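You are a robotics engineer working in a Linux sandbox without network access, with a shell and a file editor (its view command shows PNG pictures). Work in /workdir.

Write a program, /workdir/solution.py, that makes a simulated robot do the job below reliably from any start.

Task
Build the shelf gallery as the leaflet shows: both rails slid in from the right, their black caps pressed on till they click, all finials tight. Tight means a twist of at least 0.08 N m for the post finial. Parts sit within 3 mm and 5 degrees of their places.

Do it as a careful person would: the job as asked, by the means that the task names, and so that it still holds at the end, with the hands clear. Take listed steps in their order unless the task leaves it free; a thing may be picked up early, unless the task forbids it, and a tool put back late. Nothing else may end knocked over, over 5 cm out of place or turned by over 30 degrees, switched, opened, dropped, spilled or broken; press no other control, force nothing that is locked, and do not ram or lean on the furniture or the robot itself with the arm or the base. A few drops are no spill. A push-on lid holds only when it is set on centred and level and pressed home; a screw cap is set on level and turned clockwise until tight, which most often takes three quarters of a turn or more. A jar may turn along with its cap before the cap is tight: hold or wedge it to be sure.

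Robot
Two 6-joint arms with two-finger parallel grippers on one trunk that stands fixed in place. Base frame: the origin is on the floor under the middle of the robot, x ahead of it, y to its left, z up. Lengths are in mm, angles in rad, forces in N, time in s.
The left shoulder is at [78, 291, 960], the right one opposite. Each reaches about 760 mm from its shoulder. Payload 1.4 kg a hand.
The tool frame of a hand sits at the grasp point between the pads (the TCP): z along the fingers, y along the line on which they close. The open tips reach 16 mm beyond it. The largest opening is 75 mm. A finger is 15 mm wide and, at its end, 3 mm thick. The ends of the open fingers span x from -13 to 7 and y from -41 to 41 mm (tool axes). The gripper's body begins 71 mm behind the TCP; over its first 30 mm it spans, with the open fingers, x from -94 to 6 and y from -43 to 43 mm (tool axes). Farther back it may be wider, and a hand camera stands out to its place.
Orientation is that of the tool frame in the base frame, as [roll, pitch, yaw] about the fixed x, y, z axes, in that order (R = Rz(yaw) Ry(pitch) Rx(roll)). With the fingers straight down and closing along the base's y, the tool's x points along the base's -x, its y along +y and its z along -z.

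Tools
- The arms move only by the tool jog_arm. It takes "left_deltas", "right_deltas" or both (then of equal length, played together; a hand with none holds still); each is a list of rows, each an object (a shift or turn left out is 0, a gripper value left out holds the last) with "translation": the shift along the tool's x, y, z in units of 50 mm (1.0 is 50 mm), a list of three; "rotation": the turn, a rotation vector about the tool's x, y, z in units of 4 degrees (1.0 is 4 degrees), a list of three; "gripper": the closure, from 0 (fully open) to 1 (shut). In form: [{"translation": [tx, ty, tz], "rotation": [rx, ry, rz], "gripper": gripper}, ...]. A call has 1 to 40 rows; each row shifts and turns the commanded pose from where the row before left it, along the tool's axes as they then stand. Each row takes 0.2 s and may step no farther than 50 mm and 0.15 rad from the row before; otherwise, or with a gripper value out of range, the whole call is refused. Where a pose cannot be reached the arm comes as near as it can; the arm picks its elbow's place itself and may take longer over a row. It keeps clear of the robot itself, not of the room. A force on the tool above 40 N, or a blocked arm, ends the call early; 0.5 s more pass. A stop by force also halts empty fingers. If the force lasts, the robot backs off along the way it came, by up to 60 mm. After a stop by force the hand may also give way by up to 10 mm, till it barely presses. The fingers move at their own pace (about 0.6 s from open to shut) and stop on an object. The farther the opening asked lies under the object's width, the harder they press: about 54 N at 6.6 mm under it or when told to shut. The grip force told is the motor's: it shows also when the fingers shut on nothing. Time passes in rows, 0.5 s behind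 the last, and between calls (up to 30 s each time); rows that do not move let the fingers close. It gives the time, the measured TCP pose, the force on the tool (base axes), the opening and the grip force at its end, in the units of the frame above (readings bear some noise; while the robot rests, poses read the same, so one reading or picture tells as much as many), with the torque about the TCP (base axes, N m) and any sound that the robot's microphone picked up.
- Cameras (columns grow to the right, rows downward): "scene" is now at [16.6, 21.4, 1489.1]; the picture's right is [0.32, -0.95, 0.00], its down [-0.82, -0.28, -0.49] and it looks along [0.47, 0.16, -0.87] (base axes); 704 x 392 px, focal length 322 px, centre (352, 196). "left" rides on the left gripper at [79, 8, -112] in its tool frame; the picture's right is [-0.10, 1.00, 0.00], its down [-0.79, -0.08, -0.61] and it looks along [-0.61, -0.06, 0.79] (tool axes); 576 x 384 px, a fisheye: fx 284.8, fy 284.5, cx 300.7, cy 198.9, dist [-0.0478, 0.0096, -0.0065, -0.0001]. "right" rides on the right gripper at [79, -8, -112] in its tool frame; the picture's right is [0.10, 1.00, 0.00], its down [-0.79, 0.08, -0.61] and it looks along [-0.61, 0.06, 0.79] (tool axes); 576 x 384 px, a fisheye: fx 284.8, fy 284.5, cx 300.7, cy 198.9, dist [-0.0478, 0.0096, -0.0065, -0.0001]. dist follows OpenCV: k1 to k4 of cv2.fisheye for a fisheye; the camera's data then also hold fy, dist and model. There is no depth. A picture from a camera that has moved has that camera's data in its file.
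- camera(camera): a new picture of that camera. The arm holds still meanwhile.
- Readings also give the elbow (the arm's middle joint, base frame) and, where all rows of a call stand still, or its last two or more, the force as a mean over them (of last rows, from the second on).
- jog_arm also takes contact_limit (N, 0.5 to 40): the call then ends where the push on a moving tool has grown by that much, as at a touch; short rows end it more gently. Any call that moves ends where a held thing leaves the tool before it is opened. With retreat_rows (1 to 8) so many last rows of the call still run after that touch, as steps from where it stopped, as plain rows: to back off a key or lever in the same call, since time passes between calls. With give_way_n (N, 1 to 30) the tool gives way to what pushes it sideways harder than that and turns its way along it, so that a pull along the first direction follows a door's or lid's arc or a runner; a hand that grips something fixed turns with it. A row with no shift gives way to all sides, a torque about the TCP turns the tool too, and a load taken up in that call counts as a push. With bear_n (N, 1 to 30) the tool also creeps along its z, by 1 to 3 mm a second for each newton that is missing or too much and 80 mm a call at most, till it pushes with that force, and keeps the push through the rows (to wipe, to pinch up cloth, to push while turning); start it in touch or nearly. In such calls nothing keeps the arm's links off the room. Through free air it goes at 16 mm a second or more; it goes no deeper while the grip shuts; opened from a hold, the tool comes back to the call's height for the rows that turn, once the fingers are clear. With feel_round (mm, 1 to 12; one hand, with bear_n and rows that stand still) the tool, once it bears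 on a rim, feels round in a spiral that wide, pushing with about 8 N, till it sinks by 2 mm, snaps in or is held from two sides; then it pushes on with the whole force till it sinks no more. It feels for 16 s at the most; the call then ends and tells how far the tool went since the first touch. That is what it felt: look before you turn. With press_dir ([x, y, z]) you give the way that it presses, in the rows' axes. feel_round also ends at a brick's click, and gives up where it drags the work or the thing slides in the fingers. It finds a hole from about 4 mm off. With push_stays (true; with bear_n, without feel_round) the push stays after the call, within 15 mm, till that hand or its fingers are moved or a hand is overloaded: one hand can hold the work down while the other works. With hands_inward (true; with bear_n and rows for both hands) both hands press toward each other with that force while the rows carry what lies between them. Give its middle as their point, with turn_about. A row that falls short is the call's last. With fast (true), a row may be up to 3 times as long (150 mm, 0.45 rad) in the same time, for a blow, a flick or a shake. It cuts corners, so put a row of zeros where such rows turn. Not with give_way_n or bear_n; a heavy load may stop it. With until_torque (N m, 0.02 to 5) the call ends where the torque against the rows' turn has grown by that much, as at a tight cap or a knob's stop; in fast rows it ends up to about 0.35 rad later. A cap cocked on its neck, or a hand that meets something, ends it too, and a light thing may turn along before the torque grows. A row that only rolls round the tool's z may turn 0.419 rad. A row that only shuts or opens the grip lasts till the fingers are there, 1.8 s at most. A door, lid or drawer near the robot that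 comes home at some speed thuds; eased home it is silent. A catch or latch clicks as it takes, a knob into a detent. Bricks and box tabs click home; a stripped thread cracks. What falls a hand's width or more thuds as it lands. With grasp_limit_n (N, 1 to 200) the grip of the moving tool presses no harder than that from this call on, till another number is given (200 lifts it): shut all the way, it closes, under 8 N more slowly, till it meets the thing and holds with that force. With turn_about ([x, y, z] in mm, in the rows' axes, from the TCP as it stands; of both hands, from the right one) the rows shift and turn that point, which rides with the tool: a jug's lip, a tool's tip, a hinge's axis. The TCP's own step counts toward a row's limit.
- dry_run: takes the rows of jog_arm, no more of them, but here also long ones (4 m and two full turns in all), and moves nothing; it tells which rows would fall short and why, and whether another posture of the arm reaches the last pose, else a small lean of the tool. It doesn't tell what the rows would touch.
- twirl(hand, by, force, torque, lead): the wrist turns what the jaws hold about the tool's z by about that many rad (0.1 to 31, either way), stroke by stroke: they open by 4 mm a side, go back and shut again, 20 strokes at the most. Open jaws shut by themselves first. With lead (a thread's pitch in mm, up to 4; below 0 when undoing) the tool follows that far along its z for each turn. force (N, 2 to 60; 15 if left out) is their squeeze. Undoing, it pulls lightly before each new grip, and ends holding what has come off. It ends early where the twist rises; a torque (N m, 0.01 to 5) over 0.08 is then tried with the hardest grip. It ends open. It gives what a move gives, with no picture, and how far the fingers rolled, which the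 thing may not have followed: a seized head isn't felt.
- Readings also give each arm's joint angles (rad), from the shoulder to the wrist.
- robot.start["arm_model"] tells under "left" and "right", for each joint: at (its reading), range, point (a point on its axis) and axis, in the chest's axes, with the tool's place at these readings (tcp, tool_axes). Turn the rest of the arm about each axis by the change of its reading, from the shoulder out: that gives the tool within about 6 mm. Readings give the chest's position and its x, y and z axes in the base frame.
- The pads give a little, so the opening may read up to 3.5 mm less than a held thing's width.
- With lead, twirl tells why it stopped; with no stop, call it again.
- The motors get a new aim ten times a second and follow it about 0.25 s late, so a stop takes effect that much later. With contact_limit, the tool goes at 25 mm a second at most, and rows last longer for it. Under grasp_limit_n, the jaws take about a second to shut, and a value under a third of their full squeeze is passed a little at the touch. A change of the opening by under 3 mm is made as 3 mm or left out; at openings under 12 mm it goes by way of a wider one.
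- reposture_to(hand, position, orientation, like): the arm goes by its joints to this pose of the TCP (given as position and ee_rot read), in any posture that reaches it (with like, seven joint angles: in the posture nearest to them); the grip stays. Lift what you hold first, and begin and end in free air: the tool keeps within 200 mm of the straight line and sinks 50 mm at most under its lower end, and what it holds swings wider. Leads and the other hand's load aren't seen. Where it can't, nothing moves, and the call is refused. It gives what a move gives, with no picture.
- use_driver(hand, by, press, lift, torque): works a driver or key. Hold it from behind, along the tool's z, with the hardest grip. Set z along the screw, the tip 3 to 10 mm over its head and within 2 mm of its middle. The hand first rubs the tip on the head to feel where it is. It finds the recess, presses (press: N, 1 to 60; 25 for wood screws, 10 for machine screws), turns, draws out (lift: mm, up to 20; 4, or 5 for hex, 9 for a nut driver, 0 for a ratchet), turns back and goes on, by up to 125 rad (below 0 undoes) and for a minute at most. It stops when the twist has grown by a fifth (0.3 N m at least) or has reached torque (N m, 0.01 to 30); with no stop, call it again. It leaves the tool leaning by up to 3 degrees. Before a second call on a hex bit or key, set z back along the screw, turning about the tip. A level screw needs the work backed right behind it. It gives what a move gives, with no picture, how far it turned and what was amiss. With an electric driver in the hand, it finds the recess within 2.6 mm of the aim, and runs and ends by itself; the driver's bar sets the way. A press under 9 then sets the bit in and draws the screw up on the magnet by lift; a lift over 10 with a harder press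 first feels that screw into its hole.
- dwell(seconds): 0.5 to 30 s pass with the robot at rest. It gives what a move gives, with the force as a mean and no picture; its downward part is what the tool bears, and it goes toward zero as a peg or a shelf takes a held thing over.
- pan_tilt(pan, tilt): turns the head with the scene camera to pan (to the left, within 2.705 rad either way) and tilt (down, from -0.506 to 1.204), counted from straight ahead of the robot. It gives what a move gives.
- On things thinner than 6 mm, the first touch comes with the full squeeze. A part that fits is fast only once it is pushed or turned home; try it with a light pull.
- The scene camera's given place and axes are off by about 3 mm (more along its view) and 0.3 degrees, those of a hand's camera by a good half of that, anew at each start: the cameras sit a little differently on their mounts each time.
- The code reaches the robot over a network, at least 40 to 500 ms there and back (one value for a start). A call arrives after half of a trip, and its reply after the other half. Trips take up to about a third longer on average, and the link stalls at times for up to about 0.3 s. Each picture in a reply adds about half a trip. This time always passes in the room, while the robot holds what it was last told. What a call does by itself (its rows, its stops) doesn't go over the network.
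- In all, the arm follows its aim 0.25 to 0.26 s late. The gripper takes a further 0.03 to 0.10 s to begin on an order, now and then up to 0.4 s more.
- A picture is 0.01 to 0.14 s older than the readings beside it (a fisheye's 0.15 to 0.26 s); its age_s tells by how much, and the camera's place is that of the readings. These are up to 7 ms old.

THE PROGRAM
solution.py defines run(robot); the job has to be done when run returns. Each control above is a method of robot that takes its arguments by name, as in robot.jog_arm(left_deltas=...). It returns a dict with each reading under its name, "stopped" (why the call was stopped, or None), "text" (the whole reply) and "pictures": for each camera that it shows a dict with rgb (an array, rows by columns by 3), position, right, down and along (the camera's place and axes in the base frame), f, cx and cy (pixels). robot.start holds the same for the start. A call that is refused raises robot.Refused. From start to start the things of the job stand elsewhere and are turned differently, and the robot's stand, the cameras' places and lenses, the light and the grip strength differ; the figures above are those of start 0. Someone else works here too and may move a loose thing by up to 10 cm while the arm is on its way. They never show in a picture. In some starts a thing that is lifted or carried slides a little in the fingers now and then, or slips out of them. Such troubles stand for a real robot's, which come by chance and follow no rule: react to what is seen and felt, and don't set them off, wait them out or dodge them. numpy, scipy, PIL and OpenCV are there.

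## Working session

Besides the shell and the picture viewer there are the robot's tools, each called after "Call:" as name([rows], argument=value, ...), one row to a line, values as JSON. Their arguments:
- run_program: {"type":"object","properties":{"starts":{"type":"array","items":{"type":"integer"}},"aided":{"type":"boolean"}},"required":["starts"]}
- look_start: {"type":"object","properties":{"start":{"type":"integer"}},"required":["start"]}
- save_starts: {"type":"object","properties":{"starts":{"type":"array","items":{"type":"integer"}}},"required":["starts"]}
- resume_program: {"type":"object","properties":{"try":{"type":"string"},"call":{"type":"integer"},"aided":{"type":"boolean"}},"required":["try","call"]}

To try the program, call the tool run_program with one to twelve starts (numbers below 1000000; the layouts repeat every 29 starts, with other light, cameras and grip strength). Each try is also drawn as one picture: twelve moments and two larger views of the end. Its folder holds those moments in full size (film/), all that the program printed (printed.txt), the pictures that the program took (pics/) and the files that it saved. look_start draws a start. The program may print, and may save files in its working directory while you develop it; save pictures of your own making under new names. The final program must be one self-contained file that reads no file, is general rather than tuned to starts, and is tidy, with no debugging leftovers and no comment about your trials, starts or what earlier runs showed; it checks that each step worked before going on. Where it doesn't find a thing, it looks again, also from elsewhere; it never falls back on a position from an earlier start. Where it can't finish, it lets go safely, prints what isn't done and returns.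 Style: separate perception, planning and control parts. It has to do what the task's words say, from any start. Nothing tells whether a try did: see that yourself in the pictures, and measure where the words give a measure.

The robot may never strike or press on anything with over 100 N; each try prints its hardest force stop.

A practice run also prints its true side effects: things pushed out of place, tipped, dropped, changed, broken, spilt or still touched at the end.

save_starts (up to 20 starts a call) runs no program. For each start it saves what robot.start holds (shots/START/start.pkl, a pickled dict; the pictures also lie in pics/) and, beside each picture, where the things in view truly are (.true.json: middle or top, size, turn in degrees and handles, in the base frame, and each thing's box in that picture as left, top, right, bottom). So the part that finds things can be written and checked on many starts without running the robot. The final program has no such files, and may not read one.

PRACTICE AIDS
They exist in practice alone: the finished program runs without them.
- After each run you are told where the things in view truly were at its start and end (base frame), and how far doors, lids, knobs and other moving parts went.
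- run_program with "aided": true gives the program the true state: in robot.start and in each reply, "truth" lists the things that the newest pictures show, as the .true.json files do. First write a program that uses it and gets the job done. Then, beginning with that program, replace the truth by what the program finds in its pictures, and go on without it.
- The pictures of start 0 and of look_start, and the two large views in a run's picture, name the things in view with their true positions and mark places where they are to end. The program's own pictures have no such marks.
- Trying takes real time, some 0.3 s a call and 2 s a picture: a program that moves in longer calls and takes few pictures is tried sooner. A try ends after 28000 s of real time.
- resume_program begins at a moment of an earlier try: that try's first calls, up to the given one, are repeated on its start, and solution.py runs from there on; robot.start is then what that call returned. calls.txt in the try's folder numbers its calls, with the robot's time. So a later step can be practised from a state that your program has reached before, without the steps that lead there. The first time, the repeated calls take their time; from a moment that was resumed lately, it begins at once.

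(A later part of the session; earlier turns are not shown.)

```bash
cd /workdir && ls && wc -l src/*.py x/*.py
```

```text
build.py
dev.py
kin0.py
kin1.py
layouts.py
mont.py
pics
runs
rv.py
shapefit.py
shots
solution.py
src
start0
stats.py
sv.py
t1.py
t10.py
t11.py
t12.py
t13.py
t14.py
t15.py
t16.py
t17.py
t18.py
t19.py
t2.py
t20.py
t21.py
t22.py
t23.py
t24.py
t25.py
t26.py
t27.py
t28.py
t3.py
t4.py
t5.py
t6.py
t7.py
t8.py
t9.py
v
wl.py
worlds.pkl
x
   152 src/arm.py
   100 src/bench.py
   142 src/calib.py
    36 src/cam.py
   207 src/edges.py
    41 src/fitting.py
   163 src/grasp.py
   100 src/handle.py
   180 src/kin.py
    83 src/parts.py
   198 src/room.py
   305 src/scene.py
   144 src/solid.py
    42 x/e1.py
    21 x/e2.py
    48 x/e3.py
    12 x/e4.py
    21 x/survey.py
    67 x/util.py
  2062 total
```

```bash
cd /workdir && cat src/kin.py src/parts.py src/arm.py
```

```text
import itertools
import math
import numpy as np
import cv2
from scipy.ndimage import minimum_filter1d
from scipy.sparse.csgraph import dijkstra
from scipy.spatial import ConvexHull

# ----------------------------------------------------------------------------
# Geometry helpers
# ----------------------------------------------------------------------------
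UP = np.array([0.0, 0.0, 1.0])


def vec(*values):
    return np.array(values, float)


def unit(v):
    v = np.asarray(v, float)
    return v / max(np.linalg.norm(v), 1e-12)


def rot_x(a):
    c, s = math.cos(a), math.sin(a)
    return np.array([[1, 0, 0], [0, c, -s], [0, s, c]])


def rot_y(a):
    c, s = math.cos(a), math.sin(a)
    return np.array([[c, 0, s], [0, 1, 0], [-s, 0, c]])


def rot_z(a):
    c, s = math.cos(a), math.sin(a)
    return np.array([[c, -s, 0], [s, c, 0], [0, 0, 1]])


def rot_exp(v):
    return cv2.Rodrigues(np.asarray(v, float).reshape(3, 1))[0]


def rot_log(R):
    w = vec(R[2, 1] - R[1, 2], R[0, 2] - R[2, 0], R[1, 0] - R[0, 1]) / 2
    s, c = np.linalg.norm(w), (np.trace(R) - 1) / 2
    if s < 1e-6:
        return w if c > 0 else cv2.Rodrigues(np.ascontiguousarray(R))[0].ravel()
    return w / s * math.atan2(s, c)


def pose(R=None, p=None):
    T = np.eye(4)
    if R is not None:
        T[:3, :3] = R
    if p is not None:
        T[:3, 3] = p
    return T


def inverse(T):
    return pose(T[:3, :3].T, -T[:3, :3].T @ T[:3, 3])


def apply(T, points):
    return np.asarray(points, float) @ T[:3, :3].T + T[:3, 3]


def shifted(T, shift):
    return pose(T[:3, :3], T[:3, 3] + shift)


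def blend(A, B, t):
    R = A[:3, :3] @ rot_exp(t * rot_log(A[:3, :3].T @ B[:3, :3]))
    return pose(R, (1 - t) * A[:3, 3] + t * B[:3, 3])


def twist(x):
    """Pose for a shift x[:3] and a rotation vector x[3:6]."""
    return pose(rot_exp(x[3:6]), x[:3])


def untwist(T):
    return np.concatenate([T[:3, 3], rot_log(T[:3, :3])])


def pose_gap(A, B):
    """Distance (mm) and angle (rad) between two poses."""
    return np.linalg.norm(A[:3, 3] - B[:3, 3]), np.linalg.norm(rot_log(A[:3, :3].T @ B[:3, :3]))


def wrap(a, period=2 * math.pi):
    return (a + period / 2) % period - period / 2


def heading(a):
    return vec(math.cos(a), math.sin(a), 0)


def tool_axes(z, y):
    """Orientation with the fingers along z, closing as nearly as possible along y."""
    z = unit(z)
    y = unit(y - z * np.dot(y, z))
    return np.column_stack([np.cross(y, z), y, z])


def tool_down(yaw=0.0, lean=0.0):
    """Fingers down, camera on the side opposite to `yaw`; `lean` swings the tips towards `yaw`."""
    return rot_z(yaw) @ rot_y(-lean) @ np.diag([-1.0, 1.0, -1.0])


# ----------------------------------------------------------------------------
# Arm kinematics (both arms in the right arm's sign convention)
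# ----------------------------------------------------------------------------
ARM_BASE = {"left": vec(60, 300, 960), "right": vec(60, -300, 960)}
SHOULDER_OUT, UPPER_ARM, WRIST_DROP = 20.0, 264.0, 74.0
FOREARM = vec(245, 0, 60)
TCP_FROM_WRIST = vec(44, 0, 166.3)
JOINT_LOW = vec(-2.5, -1.536, 0.035, -1.536, -1.536, -2.059)
JOINT_HIGH = vec(2.5, 2.059, 3.054, 1.536, 1.536, 2.059)
STRETCHED_ELBOW = 0.35
JOINT_STIFFNESS = vec(80, 80, 80, 10, 10, 10)


def arm_chain(side, q):
    """Tool pose, a point on each joint's axis, and the axes."""
    R1 = rot_z(q[0])
    shoulder = ARM_BASE[side] + R1[:, 0] * SHOULDER_OUT
    elbow = shoulder + R1 @ rot_y(q[1]) @ vec(0, 0, UPPER_ARM)
    wrist = elbow + R1 @ rot_y(q[1] + q[2] - math.pi / 2) @ FOREARM
    R4 = R1 @ rot_y(q[1] + q[2] + q[3] - math.pi)
    centre = wrist - R4[:, 2] * WRIST_DROP
    R = R4 @ rot_x(-q[4]) @ rot_z(-q[5]) @ np.diag([-1.0, 1.0, -1.0])
    points = np.array([ARM_BASE[side], shoulder, elbow, wrist, centre, centre])
    axes = np.array([UP, R1[:, 1], R1[:, 1], R1[:, 1], -R4[:, 0], R[:, 2]])
    return pose(R, centre + R @ TCP_FROM_WRIST), points, axes


def forward(side, q):
    return arm_chain(side, q)[0]


def jacobian(side, q):
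    T, points, axes = arm_chain(side, q)
    return np.vstack([np.cross(axes, T[:3, 3] - points).T, axes.T])


def solve_joints(side, T):
    """Elbow-up joint angles for tool poses (..., 4, 4); NaN where one lies beyond the arm's length."""
    R = T[..., :3, :3]
    centre = T[..., :3, 3] - R @ TCP_FROM_WRIST - ARM_BASE[side]
    q0 = np.arctan2(centre[..., 1], centre[..., 0])
    c, s = np.cos(q0)[..., None], np.sin(q0)[..., None]
    ahead, across = c * R[..., 0, :] + s * R[..., 1, :], c * R[..., 1, :] - s * R[..., 0, :]
    pitch = np.arctan2(-ahead[..., 2], -R[..., 2, 2])
    q4 = -np.arcsin(np.clip(across[..., 2], -1, 1))
    q5 = np.arctan2(across[..., 0], across[..., 1])
    r = np.hypot(centre[..., 0], centre[..., 1]) + WRIST_DROP * np.sin(pitch) - SHOULDER_OUT
    h = centre[..., 2] + WRIST_DROP * np.cos(pitch)
    fore = math.hypot(FOREARM[0], FOREARM[2])
    cos_bend = (r * r + h * h - UPPER_ARM ** 2 - fore ** 2) / (2 * UPPER_ARM * fore)
    bend = np.arccos(np.where(np.abs(cos_bend) <= 1, cos_bend, np.nan))
    q1 = np.arctan2(r, h) - np.arctan2(fore * np.sin(bend), UPPER_ARM + fore * cos_bend)
    q2 = bend + math.atan2(FOREARM[2], FOREARM[0])
    return np.stack([q0, q1, q2, wrap(pitch + math.pi - q1 - q2), q4, q5], -1)


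def joint_margin(q):
    """How far (rad) joint angles lie inside their ranges and off the stretched elbow; -1 for NaN."""
    margin = np.minimum(np.minimum(q - JOINT_LOW, JOINT_HIGH - q).min(-1), (q[..., 2] - STRETCHED_ELBOW) / 2)
    return np.nan_to_num(margin, nan=-1.0)


def gravity_load(side, q):
    """Torque (N m) that the arm's own weight puts on each joint."""
    T, points, axes = arm_chain(side, q)
    centres = np.array([(points[1] + points[2]) / 2, (points[2] + points[3]) / 2, 0.3 * points[3] + 0.7 * points[4],
                        apply(T, vec(-44, 0, -150)), apply(T, vec(-30, 0, -80))])
    weights = vec(1.3, 0.9, 0.4, 0.4, 0.7) * 9.81e-3
    levers = np.array([weights[max(j - 1, 0):] @ (centres[max(j - 1, 0):] - points[j]) for j in range(6)])
    return levers[:, 0] * axes[:, 1] - levers[:, 1] * axes[:, 0]


# ----------------------------------------------------------------------------
# Perception: the kit's parts and the gripper, in their own frames (mm)
# ----------------------------------------------------------------------------
TABLE_Z = 730.0
BOARD_TOP = 24.0
SOCKETS = np.array([(x, -45.0, BOARD_TOP) for x in (-160.0, -80.0, 0.0, 80.0, 160.0)])
TENON, POST_WIDTH, POST_TOP, STUD_TOP = 17.8, 17.0, 88.0, 96.0
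POST_HOLES = (38.0, 71.0)
RAIL_LENGTH, RAIL_HEAD = 363.0, 7.5
CAP_LENGTH = 24.0


def socket_mark(centre, side=12.3):
    return centre + vec((-1, -1, 0), (1, -1, 0), (1, 1, 0), (-1, 1, 0)) * side / 2, UP, DARK_MARK


def hole_mark(sign, height):
    return ring(6.8, 0, 16)[:, [2, 0, 1]] + vec(sign * POST_WIDTH / 2, 0, height), vec(sign, 0, 0), ANY_MARK


def slab(material, length, width, height, marks=()):
    return Shape(material, [box((-length / 2, length / 2), (-width / 2, width / 2), (0, height))], marks)


# The board's x runs towards the leaflet's right. Posts and finials have z from their foot up, with a post's
# holes along x; a rail has z from its head to its tip, a cap from its mouth to its closed end.
BOARD_SHAPE = slab("board", 400, 140, BOARD_TOP, [socket_mark(s) for s in SOCKETS])
POST_SHAPE = Shape("brass", [square_bar(11.4, 0, TENON), square_bar(24, TENON, 20.2),
                             square_bar(POST_WIDTH, 20.2, POST_TOP), turned((3, POST_TOP), (3, STUD_TOP), count=12)],
                   [hole_mark(s, h) for s in (1, -1) for h in POST_HOLES])
FINIAL_SHAPE = Shape("brass", [turned((10.2, 0), (10.2, 13.2)), ball(9.2, 22.6)], [(ring(4.1, 0, 12), -UP, ANY_MARK)])
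RAIL_SHAPE = Shape("brass", [turned((7.8, 0), (7.8, RAIL_HEAD)),
                             turned((3.9, RAIL_HEAD), (3.9, RAIL_LENGTH - 4), (2, RAIL_LENGTH), count=16)])
CAP_SHAPE = Shape("black", [turned((7.6, 0), (7.6, 19.5), (4.7, CAP_LENGTH))])
HOLDER_SHAPE = slab("wood", 130, 110, 24)
CAP_REST_SHAPE = slab("wood", 90, 40, 9)
RAIL_REST_SHAPE = Shape("wood", [box((-110, 110), (-45, 45), (0, 6))] +
                        [box((94 * s, 106 * s), (-42, 42), (6, 17)) for s in (1, -1)])


def finger_shape(sign):
    def level(z, front, back, thickness):
        return [(x, y * sign, z) for x in (front, back) for y in (0, thickness)]
    tip, knee, heel = level(14.5, 6.5, -4.4, 3), level(-11, 6.6, -24.4, 7.2), level(-50, 6.8, -44, 23.1)
    return Shape("black", [Solid(tip + knee), Solid(knee + heel)])


FINGERS = {s: finger_shape(s) for s in (1, -1)}
FINGER_ROOTS = {s: Shape("black", [box((-60, 8), (0, 25 * s), (-66, -48))]) for s in (1, -1)}
SLIDES = {s: Shape("black", [box((-60, 8), (-36 * s, 25 * s), (-70, -62))]) for s in (1, -1)}
PALM = Shape("black", [box((-85, -18), (-50, 50), (-125, -68))])
CAMERA_MOUNT = {side: pose(rot_z(s * 0.0975) @ vec((0, -0.7907, -0.6122), (1, 0, 0), (0, -0.6122, 0.7907)),
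                           vec(79.0, s * 7.7, -113.1)) for side, s in (("left", 1), ("right", -1))}


def finger_bodies(gap):
    """The fingers as (shape, pose in tool axes) at an opening."""
    return [(FINGERS[s], pose(p=vec(0, s * gap / 2, 0))) for s in (1, -1)]


def hand_bodies(side, gap):
    """What its own camera sees of the gripper behind the fingers."""
    at = {s: pose(p=vec(0, s * gap / 2, 0)) for s in (1, -1)}
    near = 1 if side == "left" else -1
    return [(FINGER_ROOTS[1], at[1]), (FINGER_ROOTS[-1], at[-1]), (SLIDES[near], at[near]), (PALM, np.eye(4))]


def silhouette(lens, bodies, grow=0):
    """Mask of the (shape, pose in camera axes) bodies, widened by `grow` pixels."""
    mask = np.zeros((lens.height, lens.width), np.uint8)
    for shape, T in bodies:
        for solid in shape.solids:
            for piece in solid.slices:
                piece = apply(T, piece)
                piece = piece[piece[:, 2] > 5]
                if len(piece) > 2:
                    uv = np.clip(lens.project(piece), -2000, 2000)
                    cv2.fillConvexPoly(mask, cv2.convexHull(np.round(uv * 16).astype(np.int32)), 1, shift=4)
    if grow:
        mask = cv2.dilate(mask, cv2.getStructuringElement(cv2.MORPH_ELLIPSE, (2 * grow + 1, 2 * grow + 1)))
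    return mask


# ----------------------------------------------------------------------------
# Control: one soft arm, moved by rows and corrected from its readings
# ----------------------------------------------------------------------------
class Setback(Exception):
    """A step did not go as planned; the job looks again and retries."""


class Push:
    """A true tool pose, with a force (N) that the tool is to exert at a point there, and a torque (N m)."""

    def __init__(self, tool, force=(0, 0, 0), point=None, torque=(0, 0, 0)):
        lever = np.zeros(3) if point is None else (point - tool[:3, 3]) / 1000
        self.tool, self.wrench = tool, np.concatenate([force, np.cross(lever, force) + torque])


class Arm:
    """`pose` and `q` are as the calibrated model gives them; `read` and `aim` are as the motors count."""

    OPEN = 75.0
    ROW_SHIFT, ROW_TURN, MAX_ROWS = 32.0, 0.11, 40
    FLEX = vec(0.3, 0.17, 0.14, 0.07, 0.07, 0.1)

    def __init__(self, robot, side):
        self.robot, self.side, self.model = robot, side, ArmModel(side)
        self.aim, self.bias = None, np.zeros(6)
        self.table_tint, self.held = None, None
        self.note(robot.start)

    def note(self, reply):
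        side, self.reply = self.side, reply
        roll, pitch, yaw = reply[side + "_ee_rot"]
        self.gap = reply[side + "_finger_gap"]
        self.force = vec(*reply.get(side + "_mean force", reply[side + "_wrist_force"]))
        self.locate(pose(rot_z(yaw) @ rot_y(pitch) @ rot_x(roll), reply[side + "_position"]))

    def locate(self, read):
        """The links flex by a share of what the motors give way."""
        angles, s = self.reply[self.side + "_joint angles"], 1.0 if self.side == "right" else -1.0
        coarse = vec(s * angles[0], angles[1], angles[3], angles[4], s * (angles[5] - math.pi / 2), s * angles[6])
        q = solve_joints(self.side, read)
        q = q if np.abs(q - coarse).max() < 0.02 else coarse
        self.read, self.aim = read, read if self.aim is None else self.aim
        self.q = q + self.FLEX * np.nan_to_num(q - solve_joints(self.side, self.aim))
        self.pose = self.model.tool(self.q)

    def joints_for(self, T):
        q = self.model.joints(T)
        if joint_margin(q) < -0.02:
            raise Setback("a pose lies out of reach")
        return q

    def aim_for(self, q, wrench=np.zeros(6)):
        """The pose to command so that the arm stays at a posture while it exerts a wrench."""
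        J = jacobian(self.side, q + self.model.offsets)
        torques = J[:3].T @ wrench[:3] / 1000 + J[3:].T @ wrench[3:]
        low = np.maximum(JOINT_LOW + 0.005, vec(-9, -9, STRETCHED_ELBOW - 0.06, -9, -9, -9))
        aim = q + self.bias + torques * (1 + self.FLEX) / JOINT_STIFFNESS
        return forward(self.side, np.clip(aim, low, JOINT_HIGH - 0.005))

    def look(self, occluders=()):
        raw = self.robot.camera(camera=self.side)["pictures"][self.side]
        axes = np.column_stack([raw["right"], raw["down"], raw["along"]])
        self.locate(pose(rot_exp(rot_log(axes)), raw["position"]) @ inverse(CAMERA_MOUNT[self.side]))
        view = View(raw, self.model, self.q, self.gap, self.table_tint, occluders)
        if view.picture.table_share > 0.15:
            self.table_tint = view.picture.tint
        return view

    def bodies(self):
        """The hand as (shape, pose) pairs."""
        return [(shape, self.pose @ T) for shape, T in finger_bodies(self.gap) + [(HAND_SHAPE, np.eye(4))]]

    def rows_along(self, path, pace=1.0):
        """Rows that lead the aim along a path of poses, starting and ending gently."""
        lengths = vec(*[max(d / self.ROW_SHIFT, a / self.ROW_TURN) for d, a in map(pose_gap, path, path[1:])]) / pace
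        marks = np.concatenate([[0], np.cumsum(lengths)])
        count = math.ceil(marks[-1] + min(marks[-1], 1.5) + 1e-6)
        steps = np.minimum(np.minimum(np.arange(count), np.arange(count)[::-1]) * 0.4 + 0.4, 1)
        poses = [path[0]]
        for mark in np.cumsum(steps) / steps.sum() * marks[-1]:
            k = min(np.searchsorted(marks, mark, "right") - 1, len(lengths) - 1)
            poses.append(blend(path[k], path[k + 1], (mark - marks[k]) / lengths[k] if lengths[k] > 1e-9 else 1))
        return [row_between(A, B) for A, B in zip(poses, poses[1:])]

    def jog(self, rows, **options):
        """Plays rows; a stop is a setback."""
        for k in range(0, len(rows), self.MAX_ROWS):
            part = rows[k:k + self.MAX_ROWS]
            reply = self.robot.jog_arm(**{self.side + "_deltas": part}, **options)
            self.follow(part, reply)
            if reply["stopped"]:
                raise Setback(reply["stopped"])

    def follow(self, rows, reply):
        """Keeps track of the aim after rows were played. A stop sets it to where the tool is."""
        for row in rows:
            if "translation" in row:
                self.aim = self.aim @ twist(np.concatenate([50 * vec(*row["translation"]), np.radians(row["rotation"]) * 4]))
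        if reply["stopped"]:
            self.aim, self.bias = None, np.zeros(6)
        self.note(reply)

    def glide(self, aims, pace=1.0, gap=None):
        rows = self.rows_along([self.aim] + aims, pace) + [{}]
        if gap is not None:
            rows[0]["gripper"] = 1 - gap / self.OPEN
        self.jog(rows)

    def swing(self, postures, pace=1.0, gap=None):
        """Moves through postures that lie close together, each reached at its own pace."""
        self.bias = np.zeros(6)
        self.glide([self.aim_for(q) for q in postures], pace, gap)

    def move(self, T, pace=0.5, gap=None):
        """Moves in a straight line to a true pose."""
        self.glide([self.aim_for(self.joints_for(T))], pace, gap)

    def settle(self, T, tolerance=0.8, tries=6, pace=0.4):
        """Moves to a true pose and works off what friction leaves, till within `tolerance` mm of it."""
        q = self.joints_for(T)
        for _ in range(tries):
            self.glide([self.aim_for(q)], pace)
            off, turn = pose_gap(self.pose, T)
            if max(off, 100 * turn) < tolerance:
                break
            self.bias = np.clip(self.bias + 0.7 * (q - self.q), -0.04, 0.04)
        return off

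    def press_rows(self, pushes, pace):
        """Rows that lead through the pushes, with a pause at each."""
        aims = [self.aim] + [self.aim_for(self.joints_for(push.tool), push.wrench) for push in pushes]
        return [row for pair in zip(aims, aims[1:]) for row in self.rows_along(pair, pace) + [{}]]

    def press(self, *pushes, pace=0.3):
        self.jog(self.press_rows(pushes, pace))

    def relax(self):
        """Takes the force off what the tool presses on, and leaves it where it is."""
        self.glide([self.aim_for(self.q)], 0.6)

    def grip(self, force=200.0):
        self.jog([{"gripper": 1.0}], grasp_limit_n=force)

    def open(self, gap):
        self.jog([{"gripper": 1 - gap / self.OPEN}])


def row_between(A, B):
    step = untwist(inverse(A) @ B)
    return {"translation": (step[:3] / 50).tolist(), "rotation": (step[3:] / math.radians(4)).tolist()}
```

```bash
cd /workdir && cat src/bench.py src/handle.py src/fitting.py x/util.py x/e4.py
```

```text
# ----------------------------------------------------------------------------
# Control: both arms at the table, looking and travelling
# ----------------------------------------------------------------------------
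def stand(x, y, z, yaw, lean):
    return pose(tool_down(math.radians(yaw), math.radians(lean)), vec(x, y, z))


PARKING = {"left": stand(260, 470, 990, 35, 5), "right": stand(260, -470, 990, -35, 5)}
LOOKOUTS = {"left": [stand(*p) for p in ((330, 200, 930, -15, 25), (300, 80, 900, -10, 0), (450, 130, 890, -50, 20),
                                         (540, 250, 900, -60, 40), (590, 400, 900, 0, 45), (480, 360, 890, 50, 15),
                                         (420, 570, 900, 20, 30), (290, 480, 900, 45, 0), (270, 320, 900, -5, 0))],
            "right": [stand(*p) for p in ((350, -80, 930, 25, 25), (300, -110, 900, 10, 0), (440, 0, 890, 60, 30),
                                          (540, -130, 900, 60, 40), (590, -230, 900, 0, 45), (470, -150, 890, -35, 15),
                                          (430, -360, 900, 70, 30), (380, -330, 900, 5, 15))]}


class Bench:
    """The arms, and what is known of the things on the table."""

    def __init__(self, robot):
        self.robot = robot
        self.arms = {side: Arm(robot, side) for side in ARM_BASE}
        self.things, self.board, self.area, self.clutter = [], None, None, None

    def other(self, arm):
        return self.arms["left" if arm.side == "right" else "right"]

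    @staticmethod
    def sweep(arm, T):
        """Moves between poses that are high over the table."""
        arm.swing(joint_steps([arm.q, arm.joints_for(T)], 0.05)[1:])

    def survey(self):
        """Looks over the table with both hand cameras, calibrates the arms on the board and finds the kit."""
        views = []
        for arm in self.arms.values():
            self.sweep(self.other(arm), PARKING[self.other(arm).side])
            own = []
            for T in LOOKOUTS[arm.side]:
                self.sweep(arm, T)
                own.append(arm.look())
            fit_mount(arm.model, own[:4])
            arm.model.calibrated = True
            views += own
        for view in views:
            view.update()
        board = calibrate_on_board(views, board_guesses(views))
        if board is None:
            raise Setback("the board is not to be seen")
        for arm in self.arms.values():
            arm.locate(arm.read)
        self.board = Thing(BOARD, board, BOARD.stances[0])
        self.things, self.area = [self.board], table_area(views)
        for kind in (HOLDER, RAIL_REST, CAP_REST, RAIL, POST, FINIAL, CAP):
            self.things += find(views, self.things, kind, kind.count, self.area)
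        self.clutter = Clutter(views, self.things, self.area)

    def room(self, arm, without=(), alone=False):
        things = [t for t in self.things if t not in without and t is not arm.held]
        return Room(arm.model, things, self.clutter, None if alone else self.other(arm))

    def travel(self, arm, T, gap=None):
        """Brings the tool to T by a clear route; an empty hand changes its opening to `gap` on the way."""
        goal = arm.joints_for(T)
        widest = max(arm.gap, gap or 0)
        other, route = self.other(arm), None
        room = self.room(arm)
        if min(room.link_clearance(goal[None])[0], bead_gap(placed_beads(T[None], HAND_BEADS), room.other)[0]) > 10:
            route = plan_route(room, arm.q, goal, widest, arm.held)
        if route is None and not self.parked(other) and T is not PARKING[arm.side]:
            self.park(other)
            route = plan_route(self.room(arm), arm.q, goal, widest, arm.held)
        if route is None:
            raise Setback("no clear way for the %s arm" % arm.side)
        path = joint_steps([arm.q] + route, 0.03)
        clear = self.room(arm).clearance(path, widest, arm.held)
        pace = np.clip(minimum_filter1d(clear, 5) / 70, 0.2, 1.0 if arm.held is None else 0.7)
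        arm.swing(path[1:], pace[1:], gap)

    def parked(self, arm):
        return pose_gap(arm.pose, PARKING[arm.side])[0] < 50

    def park(self, arm):
        if not self.parked(arm):
            self.travel(arm, PARKING[arm.side])

    def look(self, arm):
        return arm.look(self.other(arm).bodies())

    def watch(self, arm, points, without=(), unlike=None):
        """A view of some points, for which the arm finds itself a lookout."""
        bodies = [(t.shape, t.pose) for t in self.things if t not in without] + self.other(arm).bodies()
        T = plan_lookout(self.room(arm), arm.pose, points, bodies, unlike)
        if T is None:
            raise Setback("no place to look from")
        if pose_gap(T, arm.pose)[0] > 1 or arm.gap < 70:
            self.travel(arm, T, arm.OPEN)
        return self.look(arm)


# ----------------------------------------------------------------------------
# Control: taking, carrying and setting down parts
# ----------------------------------------------------------------------------
class Handler(Bench):
    """Brings parts into the hand that can fit them."""

    def on_table(self, thing, slack=1.0):
        return Freedom(thing, vec(4, 4, 1.2) * slack, (0.6, 0.6, slack * min(8.0, 200 / thing.shape.radius)))

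    def in_hand(self, thing):
        flat = thing.kind in (POST, RAIL)
        return Freedom(thing, (2.5, 0.8, 2.5), (0.8, 2.5, 0.8) if flat else (2, 5, 2), thing.parent.pose)

    def board_about(self, point):
        return Freedom(self.board, (3, 3, 2), (0.25, 0.25, 0.4), pose(p=point))

    def take(self, thing, hop):
        arm, gap = self.arms[hop.side], hop.width + FINGER_ROOM
        self.travel(arm, plan_standoff(self.room(arm, alone=True), thing.pose @ hop.grasp, gap), gap)
        survey = Survey([self.look(arm)], [self.on_table(thing)], self.things, (12, 6, 3.5, 2.5))
        if not survey.confirms(thing, 0.45):
            raise Setback("the %s is not where it was" % thing.kind.name)
        survey.commit()
        T = thing.pose @ hop.grasp
        arm.settle(shifted(T, -min(pose_gap(T, arm.pose)[0], 30) * T[:3, 2]), 2.0, 2)
        arm.settle(T, 1.5, 3, pace=0.25)
        arm.grip()
        if not hop.width - 4.5 < arm.gap < hop.width + 1.5:
            self.let_go(arm, gap)
            raise Setback("the fingers missed the %s" % thing.kind.name)
        thing.attach(arm)
        thing.local[1, 3] -= apply(thing.local, UP * (inverse(thing.local)[2, 3]))[1] * (hop.width < 22)
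        arm.held = thing
        arm.move(shifted(T, 25 * UP), 0.25)

    def let_go(self, arm, gap, parent=None):
        """Opens the fingers without load on them and draws them back."""
        arm.relax()
        thing, arm.held = arm.held, None
        if thing is not None:
            thing.attach(parent)
        arm.open(gap)
        arm.move(plan_standoff(self.room(arm), arm.pose, gap), 0.25)

    def set_down(self, thing, hop):
        arm = self.arms[hop.side]
        grasps = inverse(thing.local)
        spins = np.array([pose(rot_z(a)) for a in GRASPS[thing.kind].spins])
        targets = hop.target @ spins
        cost = rate_tools(self.room(arm, alone=True), with_approach(targets @ grasps), hop.width + FINGER_ROOM)
        if not np.isfinite(cost.min()):
            raise Setback("no way to set the %s down" % thing.kind.name)
        T = targets[cost.argmin()] @ grasps
        self.travel(arm, shifted(T, 25 * UP))
        arm.settle(shifted(T, 5 * UP), 1.5, 3, pace=0.25)
        arm.press(Push(shifted(T, -UP), -1.5 * UP, apply(T @ thing.local, thing.shape.middle)), pace=0.15)
        self.let_go(arm, hop.width + FINGER_ROOM)
        thing.pose, thing.stance = shifted(hop.target, (thing.pose - hop.target)[:3, 3] * vec(1, 1, 0)), hop.stance

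    def plan(self, thing, goal_costs):
        """`goal_costs(room)` rates the grasps at the goal for the room's arm."""
        rooms = {side: self.room(arm, [thing], alone=True) for side, arm in self.arms.items()}
        return plan_hop(rooms, thing, {side: goal_costs(room) for side, room in rooms.items()},
                        lambda: resting_places(thing, self.things, self.clutter, self.area))

    def fetch(self, thing, goal_costs):
        """Passes a part on till an arm holds it in a way that suits the goal; returns that arm."""
        for _ in range(4):
            hop = self.plan(thing, goal_costs)
            if hop is None:
                break
            self.take(thing, hop)
            if hop.target is None:
                return self.arms[hop.side]
            self.set_down(thing, hop)
        raise Setback("no way to bring the %s to its place" % thing.kind.name)

    def best_spin(self, arm, seats, lift):
        """Of like poses for the held part in the board's frame, the one that suits the arm best."""
        tools = self.board.pose @ np.array(seats) @ inverse(arm.held.local)
        stages = with_approach(tools) + [np.array([shifted(T, lift) for T in tools])]
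        cost = rate_tools(self.room(arm, alone=True), stages, arm.gap + 10)
        if not np.isfinite(cost.min()):
            raise Setback("the %s can't be brought to its place as it is held" % arm.held.kind.name)
        return seats[cost.argmin()]

    def sight_held(self, arm, points, lookouts=1):
        """Measures the held part against the board, with its own camera and that of the other hand."""
        thing, focus, views = arm.held, points.mean(0), []
        unlike = unit(focus - (arm.pose @ arm.model.mount)[:3, 3])
        for _ in range(lookouts):
            views.append(self.watch(self.other(arm), points, [thing], unlike))
            unlike = unit(focus - views[-1].camera[:3, 3])
        survey = Survey([self.look(arm)] + views, [self.board_about(focus), self.in_hand(thing)], self.things,
                        (12, 6, 3.5, 2.5))
        if not (survey.confirms(thing, 0.35) and survey.confirms(self.board)):
            raise Setback("the %s is not in the hand as thought" % thing.kind.name)
        survey.commit()


# ----------------------------------------------------------------------------
# Control: fitting each kind of part
# ----------------------------------------------------------------------------
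def post_seat(socket):
    return pose(p=SOCKETS[socket] - UP * TENON)


def rail_seat(level):
    return pose(rot_y(-math.pi / 2), SOCKETS[-1] + vec(POST_WIDTH / 2 + RAIL_HEAD, 0, POST_HOLES[level] - TENON))


class Fitter(Handler):
    """Seats are poses in the board's frame."""

    def fit_post(self, post, socket):
        """The tenon's corner goes in first, is drawn into the socket's corner, and the post is then set upright."""
        board = self.board
        arm = self.fetch(post, lambda room: rate_grasps(room, GRASPS[POST], [board.pose @ post_seat(socket)]))
        seat = self.best_spin(arm, [post_seat(socket) @ pose(rot_z(a)) for a in (0, math.pi)], 40 * UP)

        def tool(corner, tilt, inset, height):
            R = rot_exp(np.cross(UP, unit(corner)) * math.radians(tilt))
            return board.pose @ seat @ pose(R, corner * (6.1 - inset) + UP * (TENON + height) - R @ corner * 5.7) @ inverse(post.local)

        corners = vec((1, 1, 0), (1, -1, 0), (-1, 1, 0), (-1, -1, 0))
        stages = [np.array([tool(c, 8, 3.5, height) for c in corners]) for height in (0, 25)]
        corner = corners[rate_tools(self.room(arm, alone=True), stages, arm.gap).argmin()]
        self.travel(arm, tool(corner, 8, 3.5, 25))
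        arm.settle(tool(corner, 8, 3.5, 9), 1.5, 2, pace=0.25)
        self.sight_held(arm, apply(board.pose @ seat, [UP * (TENON + h) for h in (2, 14, 35)]))
        arm.settle(tool(corner, 8, 3.5, 3), 1.0, 4)
        inward = (board.pose @ seat)[:3, :3] @ unit(corner)
        foot = apply(board.pose @ seat, UP * TENON)
        arm.press(Push(tool(corner, 8, 3.5, -1), -3 * UP, foot), Push(tool(corner, 8, 0, -3), 3 * inward - 3 * UP, foot),
                  Push(tool(corner, 0, 0.4, -8), inward - 3 * UP, foot), Push(tool(corner, 0, 0.4, -TENON), -10 * UP, foot))
        if (inverse(board.pose @ seat) @ post.pose)[2, 3] > 9:
            raise Setback("the post did not go into its socket")
        self.let_go(arm, POST_WIDTH + FINGER_ROOM, board)
        post.local = seat

import pickle,os,sys,time,traceback
np.set_printoptions(precision=1,suppress=True,linewidth=200)
KINDS_={k.name:k for k in (BOARD,HOLDER,RAIL_REST,CAP_REST,RAIL,POST,FINIAL,CAP)}
class Counting:
    def __init__(s,robot): s.r=robot; s.start=robot.start; s.n=0; s.pics=0; s.Refused=robot.Refused; s.t=0
    def __getattr__(s,k):
        f=getattr(s.r,k)
        def g(**kw):
            s.n+=1; s.pics+=k=='camera'; r=f(**kw); s.t=r.get('time',s.t)
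            for l in r['text'].split('\n'):
                if any(w in l for w in ('click','thud','crack','heard','sound')) or (r.get('stopped') and 'stopped' in l): print(f'   [{s.n}] {l}')
            return r
        return g
def save_state(b,name):
    idx={t:k for k,t in enumerate(b.things)}
    th=[(t.kind.name,t.local,t.stance and t.stance.name,None if t.parent is None else (idx[t.parent] if t.parent in idx else t.parent.side)) for t in b.things]
    extra={k:v for k,v in b.__dict__.items() if k=='fitted'}
    if 'fitted' in extra: extra['fitted']={k:idx[v] for k,v in b.fitted.items()}
    pickle.dump(dict(things=th,area=b.area,cl=b.clutter.__dict__,n=b.robot.n,extra=extra,arms={s:dict(x=a.model.x,mount=a.model.mount,aim=a.aim,bias=a.bias,tint=a.table_tint) for s,a in b.arms.items()}),open(name,'wb'))
    print('checkpoint',name,'call',b.robot.n)
def load_state(b,name):
    d=pickle.load(open(name,'rb')); K=KINDS_
    b.things=[Thing(K[n],T,next((s for s in K[n].stances if s.name==st),None)) for n,T,st,_ in d['things']]
    for t,(_,_,_,p) in zip(b.things,d['things']):
        if p is not None: t.parent=b.things[p] if isinstance(p,int) else b.arms[p]
        if isinstance(p,str): b.arms[p].held=t
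    b.board=b.things[0]; b.area=d['area']; b.clutter=Clutter.__new__(Clutter); b.clutter.__dict__.update(d['cl'])
    if 'fitted' in d.get('extra',{}): b.fitted={k:b.things[v] for k,v in d['extra']['fitted'].items()}
    if hasattr(b,'robot'): b.robot.n=d.get('n',0)
    for s,a in b.arms.items():
        e=d['arms'][s]; a.model.set(e['x']); a.model.mount=e['mount']; a.model.calibrated=True; a.aim=e['aim']; a.bias=e['bias']; a.note(a.reply); a.table_tint=e['tint']
def d6(A,B):
    x=untwist(inverse(A)@B); return np.concatenate([x[:3],np.degrees(x[3:])])
def crop_(v,from_base,p,bodies,half=55,size=400,occ=()):
    c=apply(from_base,p); uv=v.lens.project(c); s=size/(2*half*285/np.linalg.norm(c))
    A=np.array([[-s,0,size/2+s*uv[0]],[0,-s,size/2+s*uv[1]]])
    im=cv2.warpAffine(np.clip(v.picture.rgb*1.2,0,255).astype('u1'),A,(size,size),flags=cv2.INTER_CUBIC)
    for k,(sh,T) in enumerate(bodies):
        if np.linalg.norm(apply(T,sh.middle)-p)>sh.radius+half*1.5: continue
        m=EdgeMatches(v.picture,sh,from_base@T,[(a,from_base@t) for j,(a,t) in enumerate(list(bodies)+list(occ)) if j!=k],2.5,2.5)
        for q,w in zip(m.uv,m.pull(np.zeros(len(m.uv)),1.0)[1]): cv2.circle(im,tuple(np.round((A@[*q,1])*16).astype(int).tolist()),16,(0,255,255) if w>0.3 else (255,0,0),-1,cv2.LINE_AA,4)
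    return im
_n=[0]
def savecrops(ims,name):
    from PIL import Image
    _n[0]+=1; Image.fromarray(np.hstack(ims)).save(f'my_{_n[0]:03d}_{name}.jpg',quality=88); return _n[0]
def snap(b,view,p,name,half=55): return savecrops([crop_(view,view.from_base,p,[(t.shape,t.pose) for t in b.things],half,occ=view.occluders)],name)
def instrument(robot):
    init=Survey.__init__; look=Arm.look
    def look2(s,*a,**k):
        v=look(s,*a,**k); v.index=robot.pics; return v
    Arm.look=look2
    def init2(s,views,freedoms,things,*a,**k):
        init(s,views,freedoms,things,*a,**k); who=sys._getframe(1).f_code.co_name
        if who=='try_place': return
        f=freedoms[-1]; p=freedoms[0].pivot[:3,3] if len(freedoms)>1 else f.thing.middle
        n=savecrops([crop_(v,s._from_base(j,s.fit.x),p,[(t.shape,s.pose_of(t)) for t in s.believed],occ=v.occluders) for j,v in enumerate(views)],who+'_'+f.thing.kind.name.replace(' ','_'))
        x=s.fit.x.reshape(-1,6)*[1,1,1,57.3,57.3,57.3]
        print(f'  [{robot.n}] #{n} {who}',' '.join('%s %.2f/%d %s'%(g.thing.kind.name,*s.support(g.thing),x[j]) for j,g in enumerate(freedoms)),'cams',*[np.round(np.linalg.norm(r[:3]),1) for r in x[len(freedoms):]])
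        T=list(s.believed)
        pickle.dump(dict(views=[(v.index,v.model.side,v.q,v.gap,v.picture.tint,[T_ for _,T_ in v.occluders],v.model.x,v.model.mount) for v in views],things=[(t.kind.name,s.believed[t],T.index(t.parent) if t.parent in s.believed else None) for t in T],freedoms=[(T.index(g.thing),g.spread,g.pivot) for g in freedoms],args=(a,k)),open(f'sv_{n:03d}.pkl','wb'))
    Survey.__init__=init2
def begin(robot,cls,state=None):
    robot=Counting(robot); instrument(robot); b=cls(robot)
    if robot.start.get('time',0)>1: load_state(b,state)
    return b,robot.start.get('time',0)>1

def run(robot):
    b,resumed=begin(robot,Fitter)
    b.survey(); b.park(b.arms['right']); save_state(b,'s0.pkl'); board=b.board
    try:
        order=sorted(range(5),key=lambda k:apply(board.pose,SOCKETS[k])[1])
        posts=sorted([t for t in b.things if t.kind is POST],key=lambda t:np.linalg.norm(t.middle-ARM_BASE['left']))
        for k,post in zip(order,posts):
            print('post',k); b.fit_post(post,k)
        for a in b.arms.values(): b.park(a)
        save_state(b,'s1.pkl')
    except Exception: traceback.print_exc(file=sys.stdout)
```

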